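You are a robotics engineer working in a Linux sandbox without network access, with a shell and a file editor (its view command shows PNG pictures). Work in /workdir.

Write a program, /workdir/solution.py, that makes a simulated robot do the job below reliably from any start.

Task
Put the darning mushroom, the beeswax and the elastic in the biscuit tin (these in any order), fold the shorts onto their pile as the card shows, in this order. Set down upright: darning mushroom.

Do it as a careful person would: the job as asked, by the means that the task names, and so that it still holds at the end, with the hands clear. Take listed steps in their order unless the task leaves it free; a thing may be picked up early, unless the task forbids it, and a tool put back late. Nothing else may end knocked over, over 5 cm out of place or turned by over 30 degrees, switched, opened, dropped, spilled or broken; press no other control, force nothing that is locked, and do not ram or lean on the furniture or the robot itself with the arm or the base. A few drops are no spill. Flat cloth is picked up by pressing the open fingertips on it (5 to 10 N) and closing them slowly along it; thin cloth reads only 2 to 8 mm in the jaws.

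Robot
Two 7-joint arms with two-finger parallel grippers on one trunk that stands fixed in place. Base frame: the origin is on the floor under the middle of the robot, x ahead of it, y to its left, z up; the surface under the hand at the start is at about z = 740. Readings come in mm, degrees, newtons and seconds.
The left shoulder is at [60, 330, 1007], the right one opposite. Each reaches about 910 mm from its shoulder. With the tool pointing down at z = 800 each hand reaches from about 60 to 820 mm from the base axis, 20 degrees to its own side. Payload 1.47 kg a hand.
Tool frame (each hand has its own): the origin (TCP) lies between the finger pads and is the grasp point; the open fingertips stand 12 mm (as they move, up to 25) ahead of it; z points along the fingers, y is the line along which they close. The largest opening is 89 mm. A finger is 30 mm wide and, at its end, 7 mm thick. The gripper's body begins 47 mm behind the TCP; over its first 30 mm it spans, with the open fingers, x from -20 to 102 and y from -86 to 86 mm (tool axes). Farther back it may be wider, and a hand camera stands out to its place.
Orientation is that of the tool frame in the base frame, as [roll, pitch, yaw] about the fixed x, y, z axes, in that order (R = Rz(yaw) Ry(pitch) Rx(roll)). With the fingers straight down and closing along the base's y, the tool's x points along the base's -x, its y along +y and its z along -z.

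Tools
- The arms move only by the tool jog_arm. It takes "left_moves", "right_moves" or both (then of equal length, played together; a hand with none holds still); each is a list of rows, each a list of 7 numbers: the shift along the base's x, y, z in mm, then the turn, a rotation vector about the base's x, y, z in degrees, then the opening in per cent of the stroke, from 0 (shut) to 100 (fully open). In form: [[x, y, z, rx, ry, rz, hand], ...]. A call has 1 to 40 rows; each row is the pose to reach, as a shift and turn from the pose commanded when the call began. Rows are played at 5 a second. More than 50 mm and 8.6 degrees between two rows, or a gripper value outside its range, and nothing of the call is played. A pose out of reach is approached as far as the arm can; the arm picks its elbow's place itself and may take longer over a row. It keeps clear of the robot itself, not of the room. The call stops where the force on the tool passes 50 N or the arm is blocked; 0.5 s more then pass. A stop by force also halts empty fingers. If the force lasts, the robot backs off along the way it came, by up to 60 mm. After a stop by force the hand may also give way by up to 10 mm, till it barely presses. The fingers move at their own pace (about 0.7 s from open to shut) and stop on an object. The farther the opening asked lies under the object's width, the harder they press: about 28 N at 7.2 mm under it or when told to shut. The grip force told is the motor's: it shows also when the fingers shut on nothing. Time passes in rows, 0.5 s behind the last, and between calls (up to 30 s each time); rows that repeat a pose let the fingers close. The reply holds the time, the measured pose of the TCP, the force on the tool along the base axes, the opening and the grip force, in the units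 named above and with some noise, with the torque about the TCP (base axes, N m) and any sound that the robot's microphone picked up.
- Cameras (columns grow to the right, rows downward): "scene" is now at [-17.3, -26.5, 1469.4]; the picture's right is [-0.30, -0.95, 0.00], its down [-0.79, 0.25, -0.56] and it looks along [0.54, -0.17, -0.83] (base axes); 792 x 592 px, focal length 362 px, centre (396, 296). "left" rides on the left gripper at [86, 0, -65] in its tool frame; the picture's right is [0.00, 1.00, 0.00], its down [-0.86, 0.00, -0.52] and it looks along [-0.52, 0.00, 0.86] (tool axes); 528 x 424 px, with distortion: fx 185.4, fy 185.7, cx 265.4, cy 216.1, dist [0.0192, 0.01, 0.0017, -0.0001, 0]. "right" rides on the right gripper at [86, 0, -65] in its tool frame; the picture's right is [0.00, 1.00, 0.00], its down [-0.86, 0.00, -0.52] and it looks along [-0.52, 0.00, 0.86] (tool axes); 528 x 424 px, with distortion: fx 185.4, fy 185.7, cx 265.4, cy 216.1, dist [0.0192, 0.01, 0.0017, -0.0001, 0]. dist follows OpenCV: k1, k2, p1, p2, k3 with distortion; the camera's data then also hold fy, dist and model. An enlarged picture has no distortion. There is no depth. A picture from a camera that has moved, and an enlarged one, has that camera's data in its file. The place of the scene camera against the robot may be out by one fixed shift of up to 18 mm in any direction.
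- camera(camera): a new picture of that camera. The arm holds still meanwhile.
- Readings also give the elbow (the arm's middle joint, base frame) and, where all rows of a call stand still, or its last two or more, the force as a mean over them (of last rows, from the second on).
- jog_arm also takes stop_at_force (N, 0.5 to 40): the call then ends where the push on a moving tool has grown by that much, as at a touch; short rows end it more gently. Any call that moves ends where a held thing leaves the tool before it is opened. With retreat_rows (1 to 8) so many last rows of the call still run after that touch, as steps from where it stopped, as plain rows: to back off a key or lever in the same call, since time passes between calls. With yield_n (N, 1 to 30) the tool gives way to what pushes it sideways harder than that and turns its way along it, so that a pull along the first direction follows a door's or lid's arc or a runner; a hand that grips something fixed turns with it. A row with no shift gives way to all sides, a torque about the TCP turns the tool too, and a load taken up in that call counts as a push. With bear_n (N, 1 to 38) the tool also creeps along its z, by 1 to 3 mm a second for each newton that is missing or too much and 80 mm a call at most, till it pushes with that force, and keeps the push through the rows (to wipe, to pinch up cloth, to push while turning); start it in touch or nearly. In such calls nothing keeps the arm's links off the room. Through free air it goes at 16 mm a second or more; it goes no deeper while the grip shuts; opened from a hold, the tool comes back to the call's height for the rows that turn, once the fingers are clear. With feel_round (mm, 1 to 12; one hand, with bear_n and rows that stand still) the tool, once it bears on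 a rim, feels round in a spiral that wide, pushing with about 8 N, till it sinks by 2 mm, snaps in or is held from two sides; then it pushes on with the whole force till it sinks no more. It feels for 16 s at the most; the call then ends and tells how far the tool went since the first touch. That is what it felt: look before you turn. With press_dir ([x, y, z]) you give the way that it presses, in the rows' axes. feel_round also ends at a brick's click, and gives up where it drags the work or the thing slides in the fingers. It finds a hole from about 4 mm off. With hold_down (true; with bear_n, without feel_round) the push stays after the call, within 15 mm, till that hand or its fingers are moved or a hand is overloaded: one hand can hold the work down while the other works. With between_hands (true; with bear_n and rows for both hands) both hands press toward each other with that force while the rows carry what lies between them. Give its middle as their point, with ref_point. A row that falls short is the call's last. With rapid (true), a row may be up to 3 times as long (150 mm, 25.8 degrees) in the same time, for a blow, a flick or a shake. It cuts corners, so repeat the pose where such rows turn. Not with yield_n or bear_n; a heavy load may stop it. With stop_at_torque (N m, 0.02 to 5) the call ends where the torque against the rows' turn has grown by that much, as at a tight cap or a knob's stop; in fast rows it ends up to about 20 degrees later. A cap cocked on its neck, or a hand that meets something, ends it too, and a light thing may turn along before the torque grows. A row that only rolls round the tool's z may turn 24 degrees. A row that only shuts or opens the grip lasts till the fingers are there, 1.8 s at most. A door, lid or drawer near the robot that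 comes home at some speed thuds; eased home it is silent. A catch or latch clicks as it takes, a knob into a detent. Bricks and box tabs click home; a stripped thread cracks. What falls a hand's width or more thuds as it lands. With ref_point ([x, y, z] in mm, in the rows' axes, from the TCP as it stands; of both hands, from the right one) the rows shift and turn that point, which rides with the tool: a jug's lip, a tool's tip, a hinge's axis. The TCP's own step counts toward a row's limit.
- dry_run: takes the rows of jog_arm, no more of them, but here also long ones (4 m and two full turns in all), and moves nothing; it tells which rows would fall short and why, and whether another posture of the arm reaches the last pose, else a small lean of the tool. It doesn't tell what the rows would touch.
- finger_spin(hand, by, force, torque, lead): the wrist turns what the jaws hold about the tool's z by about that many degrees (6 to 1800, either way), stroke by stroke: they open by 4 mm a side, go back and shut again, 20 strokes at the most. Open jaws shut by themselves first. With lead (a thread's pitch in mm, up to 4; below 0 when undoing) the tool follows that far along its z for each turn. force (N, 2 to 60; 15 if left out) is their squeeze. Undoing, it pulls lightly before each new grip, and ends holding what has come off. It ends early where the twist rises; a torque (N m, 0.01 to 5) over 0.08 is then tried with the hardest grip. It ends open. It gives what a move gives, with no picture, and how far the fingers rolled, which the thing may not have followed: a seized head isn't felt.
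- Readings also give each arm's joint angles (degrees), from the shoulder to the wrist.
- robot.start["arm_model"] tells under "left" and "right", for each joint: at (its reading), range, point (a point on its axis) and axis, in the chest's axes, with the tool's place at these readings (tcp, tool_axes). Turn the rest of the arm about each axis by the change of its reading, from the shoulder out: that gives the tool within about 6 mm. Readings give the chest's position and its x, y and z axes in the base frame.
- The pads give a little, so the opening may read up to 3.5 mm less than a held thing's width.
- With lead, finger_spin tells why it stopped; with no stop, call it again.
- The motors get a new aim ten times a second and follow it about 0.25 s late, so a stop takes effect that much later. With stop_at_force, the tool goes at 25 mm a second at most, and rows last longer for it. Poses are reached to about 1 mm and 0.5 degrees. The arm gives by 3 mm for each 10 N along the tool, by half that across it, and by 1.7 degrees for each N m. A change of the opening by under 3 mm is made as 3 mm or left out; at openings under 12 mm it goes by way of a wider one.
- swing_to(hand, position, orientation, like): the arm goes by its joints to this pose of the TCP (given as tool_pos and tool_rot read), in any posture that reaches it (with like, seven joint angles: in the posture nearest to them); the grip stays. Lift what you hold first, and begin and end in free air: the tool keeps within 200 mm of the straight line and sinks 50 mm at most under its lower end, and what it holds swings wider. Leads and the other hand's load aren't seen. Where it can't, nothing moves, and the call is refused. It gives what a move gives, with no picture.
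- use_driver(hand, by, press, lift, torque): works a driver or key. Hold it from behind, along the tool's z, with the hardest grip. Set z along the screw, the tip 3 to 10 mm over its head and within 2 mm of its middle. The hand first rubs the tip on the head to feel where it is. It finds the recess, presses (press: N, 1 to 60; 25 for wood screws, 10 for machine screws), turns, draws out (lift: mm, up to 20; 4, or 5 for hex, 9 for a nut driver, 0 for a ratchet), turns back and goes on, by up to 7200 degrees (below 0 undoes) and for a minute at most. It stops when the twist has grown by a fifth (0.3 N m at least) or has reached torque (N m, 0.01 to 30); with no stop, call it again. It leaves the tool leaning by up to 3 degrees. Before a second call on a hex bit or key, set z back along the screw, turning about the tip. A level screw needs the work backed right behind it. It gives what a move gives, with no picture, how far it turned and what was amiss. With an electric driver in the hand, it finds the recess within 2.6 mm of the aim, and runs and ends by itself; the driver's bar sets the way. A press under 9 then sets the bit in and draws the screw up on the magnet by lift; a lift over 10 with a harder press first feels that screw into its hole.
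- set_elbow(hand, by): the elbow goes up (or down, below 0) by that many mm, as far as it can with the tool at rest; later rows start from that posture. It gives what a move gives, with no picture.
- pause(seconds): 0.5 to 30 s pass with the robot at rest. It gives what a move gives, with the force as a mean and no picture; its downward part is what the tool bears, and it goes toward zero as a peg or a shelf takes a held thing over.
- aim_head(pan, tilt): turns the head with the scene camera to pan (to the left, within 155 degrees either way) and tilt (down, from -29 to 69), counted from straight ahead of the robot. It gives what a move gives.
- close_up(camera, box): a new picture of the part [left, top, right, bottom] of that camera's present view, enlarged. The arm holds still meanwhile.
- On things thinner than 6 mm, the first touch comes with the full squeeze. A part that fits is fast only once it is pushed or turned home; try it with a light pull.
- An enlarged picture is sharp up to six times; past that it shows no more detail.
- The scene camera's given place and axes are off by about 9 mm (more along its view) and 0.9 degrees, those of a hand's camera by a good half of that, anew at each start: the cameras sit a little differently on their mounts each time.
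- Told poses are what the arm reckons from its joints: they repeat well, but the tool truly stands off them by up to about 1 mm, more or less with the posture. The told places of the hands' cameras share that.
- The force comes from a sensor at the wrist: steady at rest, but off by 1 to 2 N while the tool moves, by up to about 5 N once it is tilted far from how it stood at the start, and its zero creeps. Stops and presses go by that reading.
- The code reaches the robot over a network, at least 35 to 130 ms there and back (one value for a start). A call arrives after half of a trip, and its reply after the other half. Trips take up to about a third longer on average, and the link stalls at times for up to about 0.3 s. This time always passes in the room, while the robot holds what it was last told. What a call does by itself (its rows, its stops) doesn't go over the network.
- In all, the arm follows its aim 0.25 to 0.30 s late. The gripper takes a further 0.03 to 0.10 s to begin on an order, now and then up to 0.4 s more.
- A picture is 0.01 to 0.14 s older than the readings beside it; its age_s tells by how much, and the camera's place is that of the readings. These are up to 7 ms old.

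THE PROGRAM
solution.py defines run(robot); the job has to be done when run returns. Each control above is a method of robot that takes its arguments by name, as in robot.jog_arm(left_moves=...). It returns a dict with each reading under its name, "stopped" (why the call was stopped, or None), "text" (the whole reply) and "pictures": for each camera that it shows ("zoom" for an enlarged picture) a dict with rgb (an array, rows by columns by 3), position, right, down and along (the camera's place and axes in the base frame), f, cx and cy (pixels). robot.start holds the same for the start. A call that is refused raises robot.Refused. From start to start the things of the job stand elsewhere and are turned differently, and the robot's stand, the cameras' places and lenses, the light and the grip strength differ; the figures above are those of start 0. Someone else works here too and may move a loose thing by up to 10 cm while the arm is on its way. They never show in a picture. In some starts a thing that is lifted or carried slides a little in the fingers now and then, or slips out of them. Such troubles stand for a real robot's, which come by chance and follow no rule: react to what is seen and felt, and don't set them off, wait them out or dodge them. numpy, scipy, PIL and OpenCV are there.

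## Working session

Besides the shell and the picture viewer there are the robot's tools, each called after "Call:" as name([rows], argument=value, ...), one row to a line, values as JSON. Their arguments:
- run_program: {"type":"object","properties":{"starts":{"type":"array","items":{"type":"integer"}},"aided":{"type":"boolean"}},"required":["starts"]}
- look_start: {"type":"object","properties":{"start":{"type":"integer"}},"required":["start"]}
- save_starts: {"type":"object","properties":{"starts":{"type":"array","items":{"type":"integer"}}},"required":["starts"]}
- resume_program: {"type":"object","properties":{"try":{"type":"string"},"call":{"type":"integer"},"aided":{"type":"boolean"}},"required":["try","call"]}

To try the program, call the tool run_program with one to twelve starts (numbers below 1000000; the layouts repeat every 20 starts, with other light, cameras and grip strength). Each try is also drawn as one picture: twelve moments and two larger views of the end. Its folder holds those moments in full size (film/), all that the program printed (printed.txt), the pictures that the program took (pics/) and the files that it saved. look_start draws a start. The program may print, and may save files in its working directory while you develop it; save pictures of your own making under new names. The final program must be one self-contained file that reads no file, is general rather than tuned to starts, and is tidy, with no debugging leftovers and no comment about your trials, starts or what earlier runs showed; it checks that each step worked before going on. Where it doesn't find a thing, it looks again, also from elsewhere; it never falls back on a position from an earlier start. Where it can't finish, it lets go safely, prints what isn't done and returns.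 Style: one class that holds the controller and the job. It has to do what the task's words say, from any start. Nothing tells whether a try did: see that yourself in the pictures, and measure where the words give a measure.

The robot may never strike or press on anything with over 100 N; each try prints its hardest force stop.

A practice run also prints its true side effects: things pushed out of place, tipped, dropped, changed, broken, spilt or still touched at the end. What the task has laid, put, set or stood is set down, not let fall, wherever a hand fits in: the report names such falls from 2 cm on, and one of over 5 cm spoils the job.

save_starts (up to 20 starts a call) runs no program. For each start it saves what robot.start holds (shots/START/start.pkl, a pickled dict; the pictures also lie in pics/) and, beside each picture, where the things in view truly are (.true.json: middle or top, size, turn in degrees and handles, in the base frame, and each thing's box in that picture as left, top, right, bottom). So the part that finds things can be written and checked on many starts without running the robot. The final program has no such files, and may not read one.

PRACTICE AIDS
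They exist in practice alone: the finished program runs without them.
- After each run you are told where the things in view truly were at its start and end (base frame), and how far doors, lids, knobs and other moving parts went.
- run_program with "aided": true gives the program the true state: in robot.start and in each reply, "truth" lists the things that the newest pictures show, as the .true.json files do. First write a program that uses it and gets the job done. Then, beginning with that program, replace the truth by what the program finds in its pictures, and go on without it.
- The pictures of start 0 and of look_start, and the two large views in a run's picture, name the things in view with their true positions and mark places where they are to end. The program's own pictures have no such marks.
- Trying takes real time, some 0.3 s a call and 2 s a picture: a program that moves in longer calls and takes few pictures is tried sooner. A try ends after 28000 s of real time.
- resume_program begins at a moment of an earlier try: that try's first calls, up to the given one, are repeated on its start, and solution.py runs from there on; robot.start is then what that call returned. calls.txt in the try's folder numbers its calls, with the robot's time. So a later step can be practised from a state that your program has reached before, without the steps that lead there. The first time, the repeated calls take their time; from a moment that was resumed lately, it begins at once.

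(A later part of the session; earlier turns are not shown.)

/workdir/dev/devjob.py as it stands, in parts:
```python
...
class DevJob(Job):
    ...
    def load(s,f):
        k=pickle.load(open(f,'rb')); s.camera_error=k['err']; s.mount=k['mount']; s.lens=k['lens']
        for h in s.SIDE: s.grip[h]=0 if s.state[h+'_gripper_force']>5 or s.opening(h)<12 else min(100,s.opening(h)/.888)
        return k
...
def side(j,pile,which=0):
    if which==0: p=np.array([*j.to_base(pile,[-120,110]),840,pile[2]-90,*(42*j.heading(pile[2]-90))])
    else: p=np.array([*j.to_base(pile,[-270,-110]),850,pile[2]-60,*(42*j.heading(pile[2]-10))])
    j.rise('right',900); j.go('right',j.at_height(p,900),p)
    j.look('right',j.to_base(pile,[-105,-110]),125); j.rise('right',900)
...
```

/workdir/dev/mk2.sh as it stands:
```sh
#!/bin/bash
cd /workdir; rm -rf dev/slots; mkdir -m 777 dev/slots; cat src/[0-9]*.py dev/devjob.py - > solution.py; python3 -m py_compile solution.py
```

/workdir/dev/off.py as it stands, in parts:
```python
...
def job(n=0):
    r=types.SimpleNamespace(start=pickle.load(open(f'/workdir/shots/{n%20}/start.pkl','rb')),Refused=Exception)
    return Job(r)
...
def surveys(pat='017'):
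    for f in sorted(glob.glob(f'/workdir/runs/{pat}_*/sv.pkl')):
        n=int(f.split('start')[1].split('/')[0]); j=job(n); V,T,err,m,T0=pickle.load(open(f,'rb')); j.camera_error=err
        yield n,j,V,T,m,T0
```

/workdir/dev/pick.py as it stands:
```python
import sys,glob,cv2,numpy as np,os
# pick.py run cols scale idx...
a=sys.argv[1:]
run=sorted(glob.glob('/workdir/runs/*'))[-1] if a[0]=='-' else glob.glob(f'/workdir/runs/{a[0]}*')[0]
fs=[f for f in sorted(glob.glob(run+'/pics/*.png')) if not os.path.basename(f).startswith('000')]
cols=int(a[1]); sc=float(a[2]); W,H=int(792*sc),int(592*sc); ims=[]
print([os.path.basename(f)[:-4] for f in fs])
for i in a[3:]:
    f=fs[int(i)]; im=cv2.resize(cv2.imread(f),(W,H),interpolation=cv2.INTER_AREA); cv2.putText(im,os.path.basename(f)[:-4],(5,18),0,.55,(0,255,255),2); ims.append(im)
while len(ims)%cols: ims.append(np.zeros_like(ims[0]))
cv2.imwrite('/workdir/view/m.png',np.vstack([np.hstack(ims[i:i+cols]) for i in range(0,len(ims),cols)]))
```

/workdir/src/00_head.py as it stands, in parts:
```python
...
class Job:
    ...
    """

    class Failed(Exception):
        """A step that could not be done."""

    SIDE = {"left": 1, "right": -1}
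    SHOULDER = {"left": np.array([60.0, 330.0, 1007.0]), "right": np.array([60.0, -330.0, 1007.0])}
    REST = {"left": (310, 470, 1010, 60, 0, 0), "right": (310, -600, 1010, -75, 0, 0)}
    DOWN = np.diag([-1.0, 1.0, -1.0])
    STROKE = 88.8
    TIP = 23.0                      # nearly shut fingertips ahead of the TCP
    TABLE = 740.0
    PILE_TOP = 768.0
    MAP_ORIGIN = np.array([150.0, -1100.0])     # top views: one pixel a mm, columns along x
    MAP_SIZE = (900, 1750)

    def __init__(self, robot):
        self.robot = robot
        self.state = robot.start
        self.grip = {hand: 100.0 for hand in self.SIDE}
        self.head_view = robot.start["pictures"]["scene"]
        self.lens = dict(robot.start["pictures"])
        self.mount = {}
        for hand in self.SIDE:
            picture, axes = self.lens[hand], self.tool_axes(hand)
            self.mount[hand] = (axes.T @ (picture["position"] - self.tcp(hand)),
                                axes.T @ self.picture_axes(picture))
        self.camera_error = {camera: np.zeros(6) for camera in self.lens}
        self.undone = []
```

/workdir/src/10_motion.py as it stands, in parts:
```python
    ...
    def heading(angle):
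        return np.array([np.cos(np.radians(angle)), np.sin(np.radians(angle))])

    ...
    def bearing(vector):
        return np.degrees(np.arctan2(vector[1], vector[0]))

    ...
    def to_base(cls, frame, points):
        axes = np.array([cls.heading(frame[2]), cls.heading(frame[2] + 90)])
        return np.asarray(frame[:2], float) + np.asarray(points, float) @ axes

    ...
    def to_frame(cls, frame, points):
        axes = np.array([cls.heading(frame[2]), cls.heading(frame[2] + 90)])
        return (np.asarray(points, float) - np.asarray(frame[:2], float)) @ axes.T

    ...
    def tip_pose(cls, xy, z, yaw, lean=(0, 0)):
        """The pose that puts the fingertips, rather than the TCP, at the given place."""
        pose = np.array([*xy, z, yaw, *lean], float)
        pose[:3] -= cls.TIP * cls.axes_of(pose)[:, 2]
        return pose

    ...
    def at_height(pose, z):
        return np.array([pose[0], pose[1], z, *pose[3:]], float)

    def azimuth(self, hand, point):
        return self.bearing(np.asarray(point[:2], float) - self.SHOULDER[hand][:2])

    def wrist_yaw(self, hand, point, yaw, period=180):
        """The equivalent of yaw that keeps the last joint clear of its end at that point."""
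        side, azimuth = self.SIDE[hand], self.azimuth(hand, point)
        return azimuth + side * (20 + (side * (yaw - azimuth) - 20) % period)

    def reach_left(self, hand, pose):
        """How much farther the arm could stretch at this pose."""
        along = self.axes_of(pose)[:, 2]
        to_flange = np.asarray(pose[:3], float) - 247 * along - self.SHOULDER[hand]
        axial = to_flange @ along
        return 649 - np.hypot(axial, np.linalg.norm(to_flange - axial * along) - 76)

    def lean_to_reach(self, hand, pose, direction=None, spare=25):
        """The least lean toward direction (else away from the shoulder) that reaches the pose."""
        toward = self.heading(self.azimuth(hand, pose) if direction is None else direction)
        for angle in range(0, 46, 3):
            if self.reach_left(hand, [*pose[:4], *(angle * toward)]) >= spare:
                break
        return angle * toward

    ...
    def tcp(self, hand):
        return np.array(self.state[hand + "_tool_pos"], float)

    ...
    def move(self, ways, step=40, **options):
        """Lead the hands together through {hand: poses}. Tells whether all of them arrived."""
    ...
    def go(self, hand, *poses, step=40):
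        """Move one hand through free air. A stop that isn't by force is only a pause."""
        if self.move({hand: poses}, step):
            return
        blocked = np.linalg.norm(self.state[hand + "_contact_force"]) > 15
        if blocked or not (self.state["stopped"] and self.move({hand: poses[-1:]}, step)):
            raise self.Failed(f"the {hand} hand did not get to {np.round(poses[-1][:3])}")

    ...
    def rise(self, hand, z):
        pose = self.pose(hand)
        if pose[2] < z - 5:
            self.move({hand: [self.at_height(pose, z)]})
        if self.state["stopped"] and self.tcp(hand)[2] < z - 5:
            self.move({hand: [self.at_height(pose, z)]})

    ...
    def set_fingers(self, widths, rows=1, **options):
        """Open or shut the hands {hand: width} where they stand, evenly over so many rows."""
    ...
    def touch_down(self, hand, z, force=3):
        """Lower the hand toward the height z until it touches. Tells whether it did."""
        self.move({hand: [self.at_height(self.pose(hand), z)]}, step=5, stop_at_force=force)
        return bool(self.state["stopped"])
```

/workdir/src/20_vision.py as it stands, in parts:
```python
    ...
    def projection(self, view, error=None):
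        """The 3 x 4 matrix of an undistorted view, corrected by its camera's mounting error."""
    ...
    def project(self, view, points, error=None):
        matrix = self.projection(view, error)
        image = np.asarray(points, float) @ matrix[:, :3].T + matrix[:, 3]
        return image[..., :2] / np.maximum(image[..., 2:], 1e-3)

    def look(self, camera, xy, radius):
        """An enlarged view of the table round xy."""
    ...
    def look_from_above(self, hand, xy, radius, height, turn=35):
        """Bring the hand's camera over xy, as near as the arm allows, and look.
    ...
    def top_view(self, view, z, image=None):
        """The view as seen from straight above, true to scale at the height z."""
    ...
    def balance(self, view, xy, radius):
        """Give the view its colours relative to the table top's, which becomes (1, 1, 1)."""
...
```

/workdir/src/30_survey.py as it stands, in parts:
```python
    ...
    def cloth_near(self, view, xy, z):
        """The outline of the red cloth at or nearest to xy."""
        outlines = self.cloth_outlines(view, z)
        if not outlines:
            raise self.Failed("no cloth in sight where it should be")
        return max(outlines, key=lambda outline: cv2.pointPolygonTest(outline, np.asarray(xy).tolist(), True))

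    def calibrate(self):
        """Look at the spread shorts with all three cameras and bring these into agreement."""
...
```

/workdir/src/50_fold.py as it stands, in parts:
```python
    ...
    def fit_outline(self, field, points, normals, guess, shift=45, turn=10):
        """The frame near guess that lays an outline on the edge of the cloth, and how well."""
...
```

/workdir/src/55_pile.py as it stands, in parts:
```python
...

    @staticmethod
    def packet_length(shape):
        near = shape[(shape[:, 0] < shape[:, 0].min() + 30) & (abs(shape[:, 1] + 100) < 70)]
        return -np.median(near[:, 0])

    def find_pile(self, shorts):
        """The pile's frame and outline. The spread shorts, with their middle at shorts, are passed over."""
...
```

View /workdir/view/o.png

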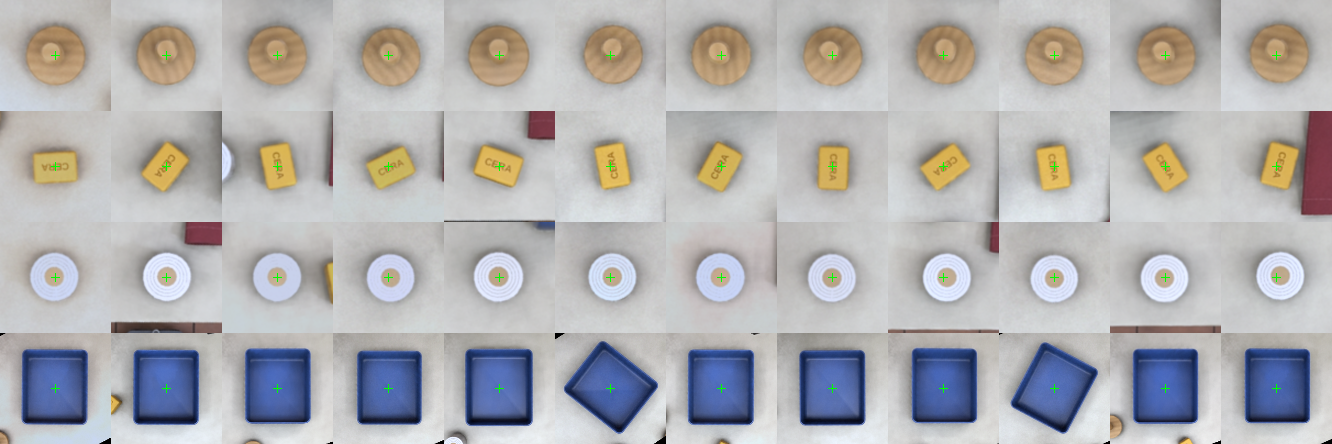

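```bash
cd /workdir && cat > src/35_things.py <<'EOF'
    # ------------------------------------------------------------------ finding the small things

    def patches(self, view, mask, heights, least, most):
        """For each patch of a view's mask, its outlines as laid on the level planes at these heights."""
        mask = cv2.morphologyEx(mask.astype(np.uint8), cv2.MORPH_OPEN, np.ones((3, 3), np.uint8))
        matrix = self.projection(view)
        planes = [np.linalg.inv(np.column_stack([matrix[:, :2], matrix @ [0, 0, z, 1]])) for z in heights]
        for contour in cv2.findContours(mask, cv2.RETR_EXTERNAL, cv2.CHAIN_APPROX_NONE)[0]:
            outlines = [cv2.perspectiveTransform(contour.astype(np.float32), plane)[:, 0] for plane in planes]
            if least < cv2.contourArea(outlines[0]) < most:
                yield outlines

    def blocks(self, view, mask, floor, height, size):
        """(misfit, frame) for each patch taken as an upright block, with u along its longer side."""
        for outlines in self.patches(view, mask, (floor + 1, floor + height - 1), 0.5 * np.prod(size), 4 * np.prod(size)):
            area, base = cv2.intersectConvexConvex(*(cv2.convexHull(outline) for outline in outlines))
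            if area > 0.4 * np.prod(size):
                middle, sides, angle = cv2.minAreaRect(base)
                yield abs(np.sort(sides) / np.sort(size) - 1).max(), np.array([*middle, angle + 90 * (sides[0] < sides[1])])

    def rounds(self, view, mask, z, radius):
        """(misfit, frame) for the largest circle in each patch."""
        for outline, in self.patches(view, mask, [z], 1.5 * radius ** 2, 7 * radius ** 2):
            corner = outline.min(axis=0) - 2
            filled = np.zeros(np.ceil(4 * (np.ptp(outline, axis=0) + 4)).astype(int)[::-1], np.uint8)
            cv2.fillPoly(filled, [np.round(4 * (outline - corner)).astype(np.int32)], 1)
            depth = cv2.distanceTransform(filled, cv2.DIST_L2, 5) / 4
            middle = corner + np.argwhere(depth > 0.9 * depth.max()).mean(axis=0)[::-1] / 4
            yield abs(depth.max() / radius - 1), np.array([*middle, 0])

    def ring(self, view, image, xy, radius, z):
        """The image's values on a level circle."""
        pixels = self.project(view, [[*(xy + radius * self.heading(angle)), z] for angle in range(0, 360, 15)])
        return map_coordinates(image, pixels.T[::-1], order=1, mode="nearest")

    def spot(self, name, view, floor=TABLE):
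        """The frame of the named thing, standing on that floor, if the view shows it."""
        red, green, blue = np.moveaxis(view["colour"] + 0.02, -1, 0)
        if name == "tin":
            found = self.blocks(view, (blue > 1.45 * red) & (blue > 1.25 * green), floor, self.TIN_HEIGHT, self.TIN)
        elif name == "beeswax":
            found = self.blocks(view, (green > 1.55 * blue) & (red < 1.45 * green) & (red > 0.5), floor, 20, (40, 28))
        elif name == "darning mushroom":
            wood = (red > 1.33 * blue) & (green > 1.15 * blue) & (red < 1.4 * green) & (red > 0.4)
            found = [(misfit, frame) for misfit, frame in self.rounds(view, wood, floor + 16, 27.5)
                     if np.median(self.ring(view, green / blue, frame[:2], 20, floor + 16)) < 1.6]
        else:
            warmth = np.log(red / blue)
            found = [(misfit / 2, frame) for level in (0.04, 0.12)
                     for misfit, frame in self.rounds(view, (warmth > level) & (red > 0.6), floor + 25, 8.5)
                     if self.ring(view, blue, frame[:2], 16, floor + 25).min() > 0.93
                     and self.ring(view, warmth, frame[:2], 16, floor + 25).max() < 0.04]
        misfit, frame = min(found, key=lambda candidate: candidate[0], default=(1, None))
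        return frame if misfit < 0.2 else None
EOF
python3 - <<'EOF'
s=open('/workdir/src/00_head.py').read()
s=s.replace("    PILE_TOP = 768.0\n","    PILE_TOP = 768.0\n    TIN = np.array([160.0, 140.0])\n    TIN_HEIGHT = 35.0\n")
open('/workdir/src/00_head.py','w').write(s)
EOF
cat > /tmp/a.py <<'EOF'
exec(open('/workdir/dev/off.py').read())
import time
def tr(T0,k): return [t for t in T0 if t['name'].endswith(k) and 'centre' in t][0]
for n,j,V,T,m,T0 in surveys():
    out=[]
    for k in ('tin','darning mushroom','beeswax','elastic'):
        kk=k.split()[-1]; t=tr(T[kk],kk); c=np.array(t['centre'][:2]); o=''
        if np.linalg.norm(c-tr(T0,kk)['centre'][:2])>1: o+='MOVED'
        for cam in ('wide','scene',kk):
            v=V[cam]
            if 'colour' not in v: j.balance(v,c if cam==kk else m+[-30,400],150 if cam==kk else 330)
            f=j.spot(k,v)
            o+= ' none ' if f is None else f" {np.linalg.norm(f[:2]-c):4.1f}"+(f"/{(f[2]-t['yaw']+90*(k=='tin')+90)%180-90:.0f}" if kk in('tin','beeswax') else '')
        out.append(o)
    print(f'{n:3d}',' | '.join(out))
for n in range(20):
    j=job(n); v=dict(j.head_view,camera='scene'); j.balance(v,np.array([520,150.]),330); 
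    import json; T=json.load(open(f'/workdir/shots/{n}/pics/000_scene.true.json')); T=T['things'] if isinstance(T,dict) else T
    o=''
    for k in ('tin','darning mushroom','beeswax','elastic'):
        f=j.spot(k,v)
        try: c=np.array(tr(T,k)['centre'][:2])
        except IndexError: o+=' hid' if f is None else ' HID!'; continue
        o+=' none' if f is None else f" {np.linalg.norm(f[:2]-c):4.0f}"
    print(n,o,end=' ||')
EOF
python3 /tmp/a.py
```

```text
106   5.1/-1  5.4/-0  1.1/-1 |   3.1  2.8  0.2 |  none   2.6/-1  0.4/-1 |  none   2.7  1.6
128   3.8/-0  4.0/-0  1.1/-0 |   1.9  1.5  0.6 |   1.8/1  2.0/-0  1.3/-1 |   1.6  1.7  0.9
149   5.4/-1  5.4/-0  0.4/0 |   3.2  2.9  0.5 |   3.3/1  3.2/0  0.9/1 |   2.9  3.4  0.7
171   6.8/-1  6.4/-0  2.6/-0 |   6.0  5.7  2.6 |   5.3/-1  5.4/-1  2.2/-0 |   6.5  6.5  1.8
192  10.2/-0 10.1/0  0.8/0 |   5.4  5.2  0.8 |   4.3/-0  4.3/-0  1.3/0 |   8.6  8.4  1.2
 21   9.5/-0  9.6/-0  2.4/-0 |   3.1  3.2  2.7 |   5.2/-6  4.9/-1  2.1/-0 |   6.8  6.5  1.6Traceback (most recent call last):
  File "/tmp/a.py", line 8, in <module>
    if np.linalg.norm(c-tr(T0,kk)['centre'][:2])>1: o+='MOVED'
                        ~~^^^^^^^
  File "/tmp/a.py", line 3, in tr
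    def tr(T0,k): return [t for t in T0 if t['name'].endswith(k) and 'centre' in t][0]
                         ~~~~~~~~~~~~~~~~~~~~~~~~~~~~~~~~~~~~~~~~~~~~~~~~~~~~~~~~~~^^^
IndexError: list index out of range
```

```bash
cd /workdir && sed -i "s/        if np.linalg.norm(c-tr(T0,kk)/        if any(x['name'].endswith(kk) for x in T0) and np.linalg.norm(c-tr(T0,kk)/" /tmp/a.py && python3 /tmp/a.py | tail -7
```

```text
106   5.1/-1  5.4/-0  1.1/-1 |   3.1  2.8  0.2 |  none   2.6/-1  0.4/-1 |  none   2.7  1.6
128   3.8/-0  4.0/-0  1.1/-0 |   1.9  1.5  0.6 |   1.8/1  2.0/-0  1.3/-1 |   1.6  1.7  0.9
149   5.4/-1  5.4/-0  0.4/0 |   3.2  2.9  0.5 |   3.3/1  3.2/0  0.9/1 |   2.9  3.4  0.7
171   6.8/-1  6.4/-0  2.6/-0 |   6.0  5.7  2.6 |   5.3/-1  5.4/-1  2.2/-0 |   6.5  6.5  1.8
192  10.2/-0 10.1/0  0.8/0 |   5.4  5.2  0.8 |   4.3/-0  4.3/-0  1.3/0 |   8.6  8.4  1.2
 21   9.5/-0  9.6/-0  2.4/-0 |   3.1  3.2  2.7 |   5.2/-6  4.9/-1  2.1/-0 |   6.8  6.5  1.6Traceback (most recent call last):
  File "/tmp/a.py", line 8, in <module>
    if any(x['name'].endswith(kk) for x in T0) and np.linalg.norm(c-tr(T0,kk)['centre'][:2])>1: o+='MOVED'
                                                                    ~~^^^^^^^
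  File "/tmp/a.py", line 3, in tr
    def tr(T0,k): return [t for t in T0 if t['name'].endswith(k) and 'centre' in t][0]
                         ~~~~~~~~~~~~~~~~~~~~~~~~~~~~~~~~~~~~~~~~~~~~~~~~~~~~~~~~~~^^^
IndexError: list index out of range
```

```bash
cd /workdir && sed -i "s/any(x\['name'\].endswith(kk) for x in T0)/any(x['name'].endswith(kk) and 'centre' in x for x in T0)/" /tmp/a.py && python3 /tmp/a.py 2>&1 | tail -7
```

```text
214   7.9/-0  7.8/-0  1.1/-0 |   1.0  1.4  0.3 |   4.5/1  4.6/1  1.7/0 |   2.4  2.8  1.2
237   2.8/0  3.1/0  0.6/0 |   5.0  5.0  0.5 |   2.6/0  2.7/-0  1.2/-0 |   1.4  1.5  0.6
258   5.6/-0  5.6/-0  1.7/0 |   4.6  4.4  2.1 |   4.0/-2  3.9/-0  1.4/-0 |   4.4  4.4  3.1
 43   6.4/-0  5.9/0  0.3/0 |   6.8  6.5  0.4 |   4.6/2  4.7/-0  1.0/-1 |   7.2  6.9  0.9
 64   4.3/-0  4.4/0  0.2/0 |   3.3  3.0  0.5 |   2.2/1  2.0/-1  0.5/-1 |   1.8  1.5  1.2
 85   7.2/-0  7.1/-0  2.8/-0 |   5.1  5.0  3.1 |   5.1/0  5.2/0  3.0/-0 |   6.2  6.2  3.8
0    19   16   16   16 ||1    23   24   27   22 ||2    17   12    9   15 ||3    20   22   19   22 ||4    11   18   13   12 ||5    12   15   14   15 ||6    18   21   18   17 ||7    20   28 none   17 ||8    22   21   22   20 ||9    18   24   21   22 ||10     7   10    8    8 ||11    20   19   20   16 ||12    22   26   24   24 ||13    22   30 none   22 ||14    17   25   19 none ||15    14   13 none   11 ||16    22   25 none none ||17    23   31   26   23 ||18    17   11   12   11 ||19     7   12    8   10 ||
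```

```bash
cd /workdir && python3 - <<'EOF'
s=open('/workdir/src/00_head.py').read()
s=s.replace("    TIN_HEIGHT = 35.0\n",'''    TIN_HEIGHT = 35.0
    TIN_FLOOR = 744.0
    # half: the base as a rounded box (half sides, radius); width: in the jaws;
    # tips: the fingertips' height over the base; home: the place in the tin's frame
    THINGS = {"beeswax": {"half": (18, 12, 2), "width": 28, "tips": 5, "home": (33, 34)},
              "elastic": {"half": (0, 0, 22), "width": 44, "tips": 6, "home": (-42, 12)},
              "darning mushroom": {"half": (0, 0, 27.5), "width": 18, "tips": 29, "home": (25, -26)}}
''')
s=s.replace("        self.undone = []\n","        self.places = {}\n        self.undone = []\n")
open('/workdir/src/00_head.py','w').write(s)
EOF
cat >> src/35_things.py <<'EOF'

    def note(self, view):
        """Take down the places of the tin and the things that the view shows. Gives their names."""
        seen = []
        for name in ("tin", *self.THINGS):
            frame = self.spot(name, view)
            if frame is not None and name != "tin" and self.in_tin(frame):
                frame = self.spot(name, view, self.TIN_FLOOR)
            if frame is not None:
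                before = self.places.get(name, frame)[2]
                frame[2] = before + (frame[2] - before + 90) % 180 - 90
                self.places[name] = frame
                seen.append(name)
        return seen

    def in_tin(self, frame):
        return "tin" in self.places and all(abs(self.to_frame(self.places["tin"], frame[:2])) < self.TIN / 2 - 10)

    def locate(self, name):
        """Look for a thing from above: where it was last seen, then all over the table's left part."""
        known = [(self.places[key][:2], 200, 270) for key in dict.fromkeys((name, "tin")) if key in self.places]
        for xy, radius, height in known + [(np.array(xy), 280, 360) for xy in self.SEARCH]:
            if name in self.note(self.look_from_above("left", xy, radius, height)):
                return
        self.places.pop(name, None)
        raise self.Failed(f"the {name} is not to be seen" + " standing upright" * (name == "darning mushroom"))
EOF
sed -i 's/^    DOWN = np.diag/    SEARCH = ((480, 150), (480, 420), (680, 250), (420, -120))\n    DOWN = np.diag/' src/00_head.py
cat > src/40_stow.py <<'EOF'
    # ------------------------------------------------------------------ filling the tin

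    def box_distance(self, frame, half, points):
        """The signed distances of points from a rounded box."""
        beyond = abs(self.to_frame(frame, points)) - half[:2]
        return np.linalg.norm(np.maximum(beyond, 0), axis=1) + np.minimum(beyond.max(axis=1), 0) - half[2]

    def room(self, name, points):
        """How far the points keep from the tin's wall and from the things other than the named one."""
        gaps = [abs(self.box_distance(self.places["tin"], (*(self.TIN / 2 - 11), 8), points)) - 3]
        gaps += [self.box_distance(self.places[other], thing["half"], points)
                 for other, thing in self.THINGS.items() if other != name and other in self.places]
        return np.min(gaps)

    def finger_points(self, xy, yaw, opening):
        return self.to_base([*xy, yaw], [(u, side * (opening / 2 + v)) for u in (-15, 0, 15)
                                         for v in (0, 6, 12) for side in (1, -1)])

    def hand_pose(self, xy, z, yaw):
        """The left hand's pose with its fingertips at that place, leaning only as its reach demands."""
        yaw = self.wrist_yaw("left", xy, yaw)
        return self.tip_pose(xy, z, yaw, self.lean_to_reach("left", self.tip_pose(xy, self.TABLE + 75, yaw), spare=8))

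    def plan_grasp(self, name, shorts):
        """The pose, the thing's width and the opening that leave the fingers most room."""
        thing, frame = self.THINGS[name], self.places[name]
        easiest = self.azimuth("left", frame) + 70
        if name == "beeswax":
            ways = [(frame[2], 28, 0), (frame[2] + 90, 40, 3)]
        else:
            ways = [(easiest + turn, thing["width"], abs(turn) / 60) for turn in range(-90, 90, 10)]

        def merit(option):
            yaw, width, cost, slack = option
            points = self.finger_points(frame[:2], yaw, width + slack)
            cloth = min(-cv2.pointPolygonTest(shorts, point.tolist(), True) for point in points)
            return min(self.room(name, points), max(cloth, -4) + 4, 12) - cost + slack / 5

        yaw, width, _, slack = max(((*way, slack) for way in ways for slack in (24, 16, 10)), key=merit)
        floor = self.TIN_FLOOR if self.in_tin(frame) else self.TABLE
        return self.hand_pose(frame[:2], floor + thing["tips"], yaw), width, width + slack

    def pick(self, name, shorts):
        """Grasp the thing, if it still stands where it was seen. Gives its width in the jaws, else None."""
        before = self.places[name]
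        grasp, width, opening = self.plan_grasp(name, shorts)
        self.grip["left"] = 100 * opening / self.STROKE
        self.rise("left", self.HOVER)
        self.go("left", self.at_height(grasp, self.HOVER))
        if name not in self.note(self.look("left", before[:2], 150)):
            return None
        again, width_now, _ = self.plan_grasp(name, shorts)
        if np.linalg.norm(self.places[name][:2] - before[:2]) > 12 or width_now != width:
            return None
        self.go("left", self.at_height(again, self.HOVER))
        if not self.touch_down("left", again[2], force=4):
            self.set_fingers({"left": 0}, rows=3)
            if width - 6 < self.opening("left") < width + 4:
                return width
            self.set_fingers({"left": opening})
        self.rise("left", self.HOVER)
        return None

    def plan_place(self, name, width):
        """The hand's pose for setting the thing down in the tin, with room round it."""
        thing, tin = self.THINGS[name], self.places["tin"]
        rim = [np.sign(self.heading(angle)) * thing["half"][:2] + thing["half"][2] * self.heading(angle)
               for angle in range(5, 360, 15)]

        def merit(option):
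            xy, yaw = self.to_base(tin, option[:2]), tin[2] + option[2]
            body = self.to_base([*xy, yaw + 90 * (width != thing["width"])], rim)
            room = self.room(name, np.vstack([body, xy, self.finger_points(xy, yaw, width + 10)]))
            stretch = min(0, self.reach_left("left", self.tip_pose(xy, self.TABLE + 75, 0)) - 8)
            return min(room, 10) - np.linalg.norm(np.subtract(option[:2], thing["home"])) / 30 + stretch / 8

        u, v, turn = max(((u, v, turn) for u in range(-48, 49, 4) for v in range(-36, 37, 4) for turn in (0, 90)), key=merit)
        return self.hand_pose(self.to_base(tin, (u, v)), self.TIN_FLOOR + thing["tips"], tin[2] + turn)

    def holds(self, width):
        return self.opening("left") > width - 8

    def carry(self, name, goal, width):
        """Carry the thing just over the tin's rim, round the mushroom, to above the goal."""
        z = self.TABLE + self.TIN_HEIGHT + 12 + self.THINGS[name]["tips"] + self.TIP
        start, goal = self.at_height(self.pose("left"), z), self.at_height(goal, z)
        way = [start, goal]
        if name != "darning mushroom" and "darning mushroom" in self.places:
            stretch = np.array([*start[:2], self.bearing(goal - start)])
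            u, v = self.to_frame(stretch, self.places["darning mushroom"][:2])
            if 0 < u < np.linalg.norm(goal[:2] - start[:2]) and abs(v) < 70:
                aside = self.to_base(stretch, [u, v - np.copysign(90, v)])
                way.insert(1, np.array([*aside, *((start + goal)[2:] / 2)]))
        for pose in way:
            for _ in range(3):
                if self.move({"left": [pose]}, step=20) or not self.holds(width):
                    break
            if not self.holds(width):
                return False
        return True

    def place(self, name, width):
        """Take the held thing to the tin and set it down on its floor."""
        for _ in range(4):
            tin = self.places["tin"]
            goal = self.plan_place(name, width)
            if not self.carry(name, goal, width):
                break
            self.check_tin()
            if np.linalg.norm(self.places["tin"] - tin) > 6:
                continue
            self.move({"left": [self.at_height(goal, goal[2] + 14)]}, step=5, stop_at_force=3)
            if not self.state["stopped"]:
                self.move({"left": [self.at_height(goal, goal[2] - 6)]}, step=1.5, stop_at_force=2.5)
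            if not self.holds(width) or self.tcp("left")[2] < goal[2] + 16:
                break
        if self.holds(width):
            self.set_fingers({"left": width + 12}, rows=2)
        self.rise("left", self.HOVER)

    def check_tin(self):
        view = self.look("left", self.places["tin"][:2], 190)
        frame = self.spot("tin", view)
        print('tin check', None if frame is None else (frame - self.places["tin"]).round(1))

    def stow(self, name, shorts):
        """Put a thing in the tin, and see that it stands there."""
        for _ in range(7):
            self.locate(name)
            if self.in_tin(self.places[name]):
                return
            width = self.pick(name, shorts)
            self.say(f'picked {name} {width}')
            if width:
                self.place(name, width)
                self.places[name] = self.pose("left")[[0, 1, 3]]
        raise self.Failed(f"the {name} did not get into the tin")
EOF
sed -i 's/^    TIN_FLOOR = 744.0/    TIN_FLOOR = 744.0\n    HOVER = 840.0                   # the TCP with the fingertips clear of all that stands on the table/' src/00_head.py
cat > /tmp/m.py <<'EOF'
def main(j):
    def say(tag): print(j.robot.n,tag,j.opening('left'),file=j.robot.log); (print(tag) if 'None' in tag else 0)
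    j.say=say
    m=j.calibrate()
    shorts=j.cloth_near(j.look('scene',m,340),m,744)
    j.note(j.look('scene',m+[-30,400],380))
    j.locate('tin')
    for name in j.THINGS: j.stow(name,shorts)
    print({k[:4]:v.round().tolist() for k,v in j.places.items()})
EOF
dev/mk2.sh < /tmp/m.py
```

```text
(no output)
```

Call:
run_program(starts=[261,265,268,269], aided=true)

```text
start 261: the program ran to its end; ended at 101 s after 69 calls; force stops 0; side effects: none; picture: runs/034_start261/film.png
truly, at the start (base frame, mm): darning mushroom middle [408.0, 166.0, 768.0], turned 1.0 degrees; biscuit tin top [529.0, 319.0, 744.0], turned 142.0 degrees; beeswax middle [580.0, 140.0, 750.0], turned 11.0 degrees; elastic middle [369.0, 298.0, 753.0], turned -14.0 degrees; red shorts middle [559.0, -130.0, 743.0], its own corners (two of the hem, then the upper outer ends) [[378.0, 110.0, 748.0], [378.0, -370.0, 748.0], [742.0, -278.0, 748.0], [741.0, 14.0, 752.0]], the middle of its top edge [742.0, -130.0, 742.0], 100% lying open; biscuit tin middle [529.0, 319.0, 757.0], turned 142.0 degrees
truly, at the end (base frame, mm): darning mushroom middle [547.0, 307.0, 772.0], turned 99.0 degrees; biscuit tin top [529.0, 319.0, 744.0], turned 142.0 degrees; beeswax middle [524.0, 362.0, 754.0], turned 143.0 degrees; elastic middle [491.0, 292.0, 756.0], turned -13.0 degrees; red shorts middle [559.0, -130.0, 743.0], its own corners (two of the hem, then the upper outer ends) [[378.0, 110.0, 748.0], [378.0, -370.0, 748.0], [742.0, -278.0, 748.0], [741.0, 14.0, 752.0]], the middle of its top edge [742.0, -130.0, 742.0], 100% lying open; biscuit tin middle [529.0, 319.0, 757.0], turned 142.0 degrees; folded red shorts middle [602.0, -535.0, 763.0],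 turned -85.0 degrees; folded red shorts middle [589.0, -548.0, 747.0], turned -88.0 degrees
tin check [ 1.6  5.8 -0.1]
tin check None
tin check [1.3 5.2 0. ]
{'tin': [530.0, 316.0, 52.0], 'bees': [525.0, 359.0, 143.0], 'elas': [493.0, 289.0, 0.0], 'darn': [548.0, 304.0, 180.0]}

start 265: the program ran to its end; ended at 111 s after 69 calls; force stops 0; side effects: none; picture: runs/034_start265/film.png
truly, at the start (base frame, mm): darning mushroom middle [507.0, 342.0, 768.0], turned -57.0 degrees; biscuit tin top [695.0, 205.0, 744.0], turned -90.0 degrees; beeswax middle [524.0, 81.0, 750.0], turned 165.0 degrees; elastic middle [502.0, 194.0, 753.0], turned 90.0 degrees; red shorts middle [659.0, -180.0, 743.0], its own corners (two of the hem, then the upper outer ends) [[478.0, 60.0, 747.0], [478.0, -420.0, 748.0], [842.0, -328.0, 748.0], [841.0, -36.0, 751.0]], the middle of its top edge [842.0, -180.0, 742.0], 100% lying open; biscuit tin middle [695.0, 205.0, 757.0], turned -90.0 degrees
truly, at the end (base frame, mm): darning mushroom middle [721.0, 181.0, 772.0], turned 49.0 degrees; biscuit tin top [695.0, 205.0, 744.0], turned -90.0 degrees; beeswax middle [719.0, 237.0, 754.0], turned -179.0 degrees; elastic middle [656.0, 217.0, 756.0], turned -139.0 degrees; red shorts middle [659.0, -180.0, 743.0], its own corners (two of the hem, then the upper outer ends) [[478.0, 61.0, 747.0], [478.0, -421.0, 747.0], [842.0, -328.0, 747.0], [841.0, -36.0, 751.0]], the middle of its top edge [842.0, -180.0, 742.0], 100% lying open; biscuit tin middle [695.0, 205.0, 757.0], turned -90.0 degrees; folded red shorts middle [684.0, -580.0, 763.0], turned -97.0 degrees
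tin check [ -0.8  -0.7 179.7]
tin check [-1.000e-01 -9.000e-01  1.795e+02]
tin check [-3.4 -1.  -0.5]
{'tin': [695.0, 205.0, 0.0], 'bees': [720.0, 238.0, -0.0], 'elas': [656.0, 218.0, 180.0], 'darn': [720.0, 181.0, 180.0]}

start 268: the program ran to its end; ended at 101 s after 70 calls; force stops 0; side effects: none; picture: runs/034_start268/film.png
truly, at the start (base frame, mm): darning mushroom middle [416.0, 80.0, 768.0], turned -116.0 degrees; biscuit tin top [595.0, 105.0, 744.0], turned -90.0 degrees; beeswax middle [556.0, 234.0, 750.0], turned 142.0 degrees; elastic middle [344.0, -22.0, 753.0], turned 81.0 degrees; red shorts middle [559.0, -280.0, 743.0], its own corners (two of the hem, then the upper outer ends) [[378.0, -40.0, 748.0], [378.0, -520.0, 748.0], [742.0, -428.0, 748.0], [741.0, -136.0, 752.0]], the middle of its top edge [742.0, -280.0, 742.0], 100% lying open; biscuit tin middle [595.0, 105.0, 757.0], turned -90.0 degrees
truly, at the end (base frame, mm): darning mushroom middle [573.0, 130.0, 772.0], turned -151.0 degrees; biscuit tin top [595.0, 105.0, 744.0], turned -90.0 degrees; beeswax middle [562.0, 72.0, 754.0], turned 89.0 degrees; elastic middle [634.0, 92.0, 756.0], turned 71.0 degrees; red shorts middle [559.0, -280.0, 743.0], its own corners (two of the hem, then the upper outer ends) [[378.0, -40.0, 748.0], [378.0, -520.0, 748.0], [742.0, -428.0, 748.0], [741.0, -136.0, 752.0]], the middle of its top edge [742.0, -280.0, 742.0], 100% lying open; biscuit tin middle [595.0, 105.0, 757.0], turned -90.0 degrees; folded red shorts middle [473.0, -659.0, 763.0], turned -85.0 degrees; folded red shorts middle [460.0, -672.0, 747.0], turned -88.0 degrees
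tin check [1.4 3.5 0.3]
tin check [-0.4  0.5  0.1]
tin check [ 0.9 -1.6  0.1]
{'tin': [595.0, 104.0, 179.0], 'bees': [562.0, 71.0, 89.0], 'elas': [635.0, 90.0, 0.0], 'darn': [574.0, 129.0, 0.0]}

start 269: the program ran to its end; ended at 113 s after 69 calls; force stops 0; side effects: none; picture: runs/034_start269/film.png
truly, at the start (base frame, mm): darning mushroom middle [548.0, 212.0, 768.0], turned 148.0 degrees; biscuit tin top [695.0, 155.0, 744.0], turned -90.0 degrees; beeswax middle [496.0, 59.0, 750.0], turned -169.0 degrees; elastic middle [500.0, 123.0, 753.0], turned -38.0 degrees; red shorts middle [659.0, -230.0, 743.0], its own corners (two of the hem, then the upper outer ends) [[478.0, 10.0, 748.0], [478.0, -470.0, 748.0], [842.0, -378.0, 748.0], [841.0, -86.0, 752.0]], the middle of its top edge [842.0, -230.0, 742.0], 100% lying open; biscuit tin middle [695.0, 155.0, 757.0], turned -90.0 degrees; card middle [985.0, -164.0, 873.0], turned -79.0 degrees; folded red shorts middle [684.0, -640.0, 763.0], turned -86.0 degrees
truly, at the end (base frame, mm): darning mushroom middle [718.0, 131.0, 772.0], turned -87.0 degrees; biscuit tin top [695.0, 155.0, 744.0], turned -90.0 degrees; beeswax middle [718.0, 188.0, 754.0], turned -180.0 degrees; elastic middle [653.0, 166.0, 756.0], turned 98.0 degrees; red shorts middle [659.0, -230.0, 743.0], its own corners (two of the hem, then the upper outer ends) [[478.0, 10.0, 748.0], [478.0, -470.0, 748.0], [842.0, -378.0, 748.0], [841.0, -86.0, 752.0]], the middle of its top edge [842.0, -230.0, 742.0], 100% lying open; biscuit tin middle [695.0, 155.0, 757.0], turned -90.0 degrees; folded red shorts middle [684.0, -640.0, 763.0], turned -86.0 degrees; folded red shorts middle [671.0,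 -654.0, 747.0], turned -88.0 degrees
tin check [ 0.6 -2.6  0.1]
tin check [ 3.9  0.2 -0.1]
tin check [-1.6 -1.1  0.2]
{'tin': [693.0, 155.0, 0.0], 'bees': [716.0, 190.0, 1.0], 'elas': [651.0, 167.0, 180.0], 'darn': [715.0, 132.0, 180.0]}
```

```bash
cd /workdir && python3 dev/pick.py 034_start261 4 0.42 9 10 11 13 14 16 17 18; grep -n "stop_at" runs/034_start261/log.txt | cut -c1-210
```

```text
['003_zoom', '004_zoom', '007_zoom', '010_zoom', '013_zoom', '016_zoom', '018_zoom', '019_zoom', '022_zoom', '024_zoom', '026_zoom', '034_zoom', '042_zoom', '045_zoom', '047_zoom', '054_zoom', '063_zoom', '065_zoom', '068_zoom', '076_zoom', '085_zoom']
13:24 jog_arm 30.6 rt=35 {'stop_at_force': 4} l [578.8, 135.4, 768.0] F[0.4, -0.4, -0.3] o52.0 g0.0 [-2, 34, 25, 107, -21, 42, -134] e[267, 316, 1221] 
18:29 jog_arm 40.2 rt=47 {'stop_at_force': 3} l [524.2, 361.0, 785.9] F[0.3, -0.3, -0.1] o27.9 g27.6 [-7, 16, 3, 129, -1, 33, -40] e[192, 344, 1272] 
19:30 jog_arm 43.2 rt=51 {'stop_at_force': 2.5} l [524.8, 361.0, 772.1] F[0.1, -0.3, 0.4] o27.9 g28.2 [-7, 18, 3, 129, -1, 31, -39] e[202, 344, 1268] stopped in row 12 (left hand): the force on the tool changed
27:41 jog_arm 58.0 rt=67 {'stop_at_force': 4} l [371.3, 293.4, 768.5] F[0.4, -0.3, 0.1] o68.0 g0.1 [14, -3, -8, 161, -1, 22, -118] e[95, 328, 1303] 
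32:46 jog_arm 64.9 rt=76 {'stop_at_force': 3} l [489.4, 289.7, 787.9] F[0.2, -0.1, -0.1] o43.6 g28.1 [13, 11, -7, 136, 3, 31, -124] e[166, 311, 1284] 
33:47 jog_arm 67.9 rt=80 {'stop_at_force': 2.5} l [489.2, 289.4, 772.8] F[0.0, -0.3, 0.3] o43.6 g27.9 [13, 13, -7, 137, 4, 29, -125] e[177, 310, 1280] stopped in row 12 (left hand): the force on the tool change
41:58 jog_arm 80.7 rt=94 {'stop_at_force': 4} l [407.4, 159.3, 791.5] F[0.2, -0.5, 0.2] o42.4 g0.1 [7, 4, 18, 145, -3, 30, -107] e[128, 303, 1296] 
46:63 jog_arm 90.3 rt=113 {'stop_at_force': 3} l [549.5, 303.7, 809.4] F[0.3, -0.4, -0.4] o17.2 g18.3 [-1, 17, 4, 123, -2, 39, -33] e[196, 328, 1272] 
47:64 jog_arm 93.3 rt=116 {'stop_at_force': 2.5} l [550.2, 303.8, 795.0] F[0.1, -0.5, 0.1] o17.2 g18.7 [0, 19, 4, 123, -2, 37, -33] e[205, 328, 1267] stopped in row 12 (left hand): the force on the tool changed
```

View /workdir/view/m.png

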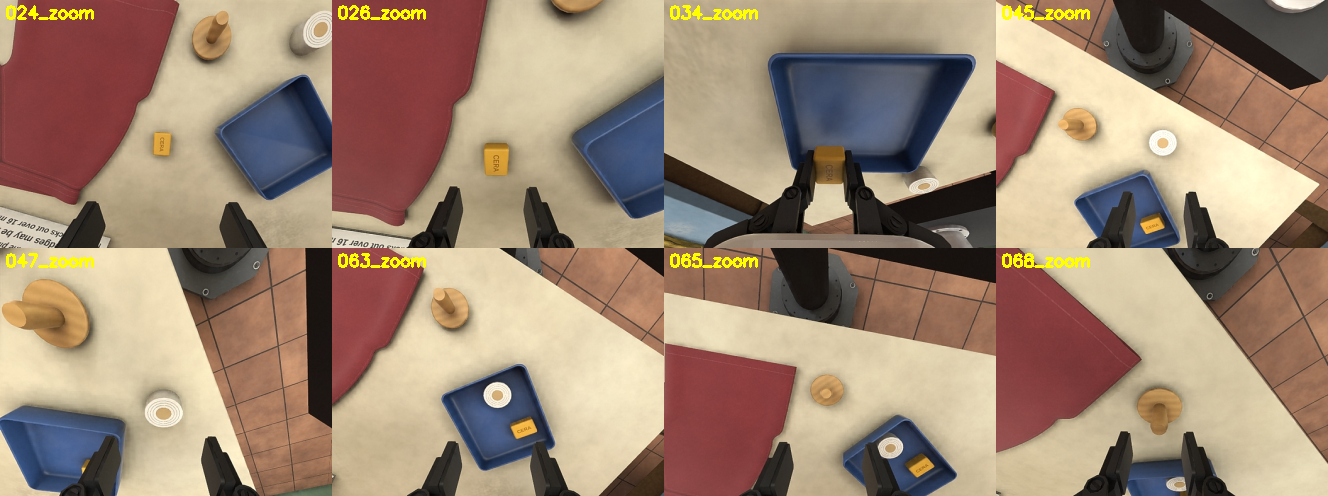

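```bash
cd /workdir && python3 - <<'EOF'
s=open('/workdir/src/35_things.py').read()
s=s.replace('''            found = self.blocks(view, (blue > 1.45 * red) & (blue > 1.25 * green), floor, self.TIN_HEIGHT, self.TIN)
''','''            found = [(3 * misfit, frame) for misfit, frame
                     in self.blocks(view, self.tin_colour(view), floor, self.TIN_HEIGHT, self.TIN)]
''')
s=s.replace('''    def spot(self''','''    @staticmethod
    def tin_colour(view):
        red, green, blue = np.moveaxis(view["colour"] + 0.02, -1, 0)
        return (blue > 1.45 * red) & (blue > 1.25 * green)

    def spot(self''')
open('/workdir/src/35_things.py','w').write(s)
s=open('/workdir/src/40_stow.py').read()
a=s.index('    def check_tin'); b=s.index('    def stow')
s=s[:a]+'''    def follow_tin(self):
        """Fit the tin's outline to what shows of it past the held thing. Tells whether it has moved."""
        tin = self.places["tin"]
        view = self.look("left", tin[:2], 220)
        blue = self.tin_colour(view).astype(np.float32)
        field = np.minimum(*(self.top_view(view, self.TABLE + z, blue) for z in (1, self.TIN_HEIGHT - 1)))
        normals = np.repeat([[1, 0], [0, 1], [-1, 0], [0, -1]], 15, axis=0)
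        points = (normals + normals[:, ::-1] * np.tile(np.linspace(-0.85, 0.85, 15), 4)[:, None]) * self.TIN / 2
        frame, quality = self.fit_outline(field, points, normals, tin, 10, 2)
        if quality < 0.5:
            frame, quality = self.fit_outline(field, points, normals, tin, 110, 16)
        self.say(f'tin check {(frame - tin).round(1)} {quality:.2f}')
        if quality < 0.3 or np.linalg.norm(frame - tin) < 6:
            return False
        self.places["tin"] = frame
        for name in self.THINGS:
            if name in self.places and all(abs(self.to_frame(tin, self.places[name][:2])) < self.TIN / 2):
                inside = self.to_frame(tin, self.places[name][:2])
                self.places[name] = np.array([*self.to_base(frame, inside), self.places[name][2] + frame[2] - tin[2]])
        return True

'''+s[b:]
s=s.replace('''            tin = self.places["tin"]
            goal = self.plan_place''','''            goal = self.plan_place''')
s=s.replace('''            self.check_tin()
            if np.linalg.norm(self.places["tin"] - tin) > 6:
''','''            if self.follow_tin():
''')
s=s.replace('''        self.rise("left", self.HOVER)

    def follow''','''        self.rise("left", self.HOVER)
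        self.grip["left"] = 100

    def follow''')
open('/workdir/src/40_stow.py','w').write(s)
EOF
cat > /tmp/m.py <<'EOF'
def main(j):
    def say(tag): print(j.robot.n,tag,j.opening('left'),file=j.robot.log); (print(j.robot.n,tag,end='; ') if 'None' in tag or 'tin' in tag else 0)
    j.say=say
    m=j.calibrate()
    shorts=j.cloth_near(j.look('scene',m,340),m,744)
    j.note(j.look('scene',m+[-30,400],380))
    j.locate('tin')
    for name in j.THINGS: j.stow(name,shorts)
EOF
dev/mk2.sh < /tmp/m.py
```

```text
(no output)
```

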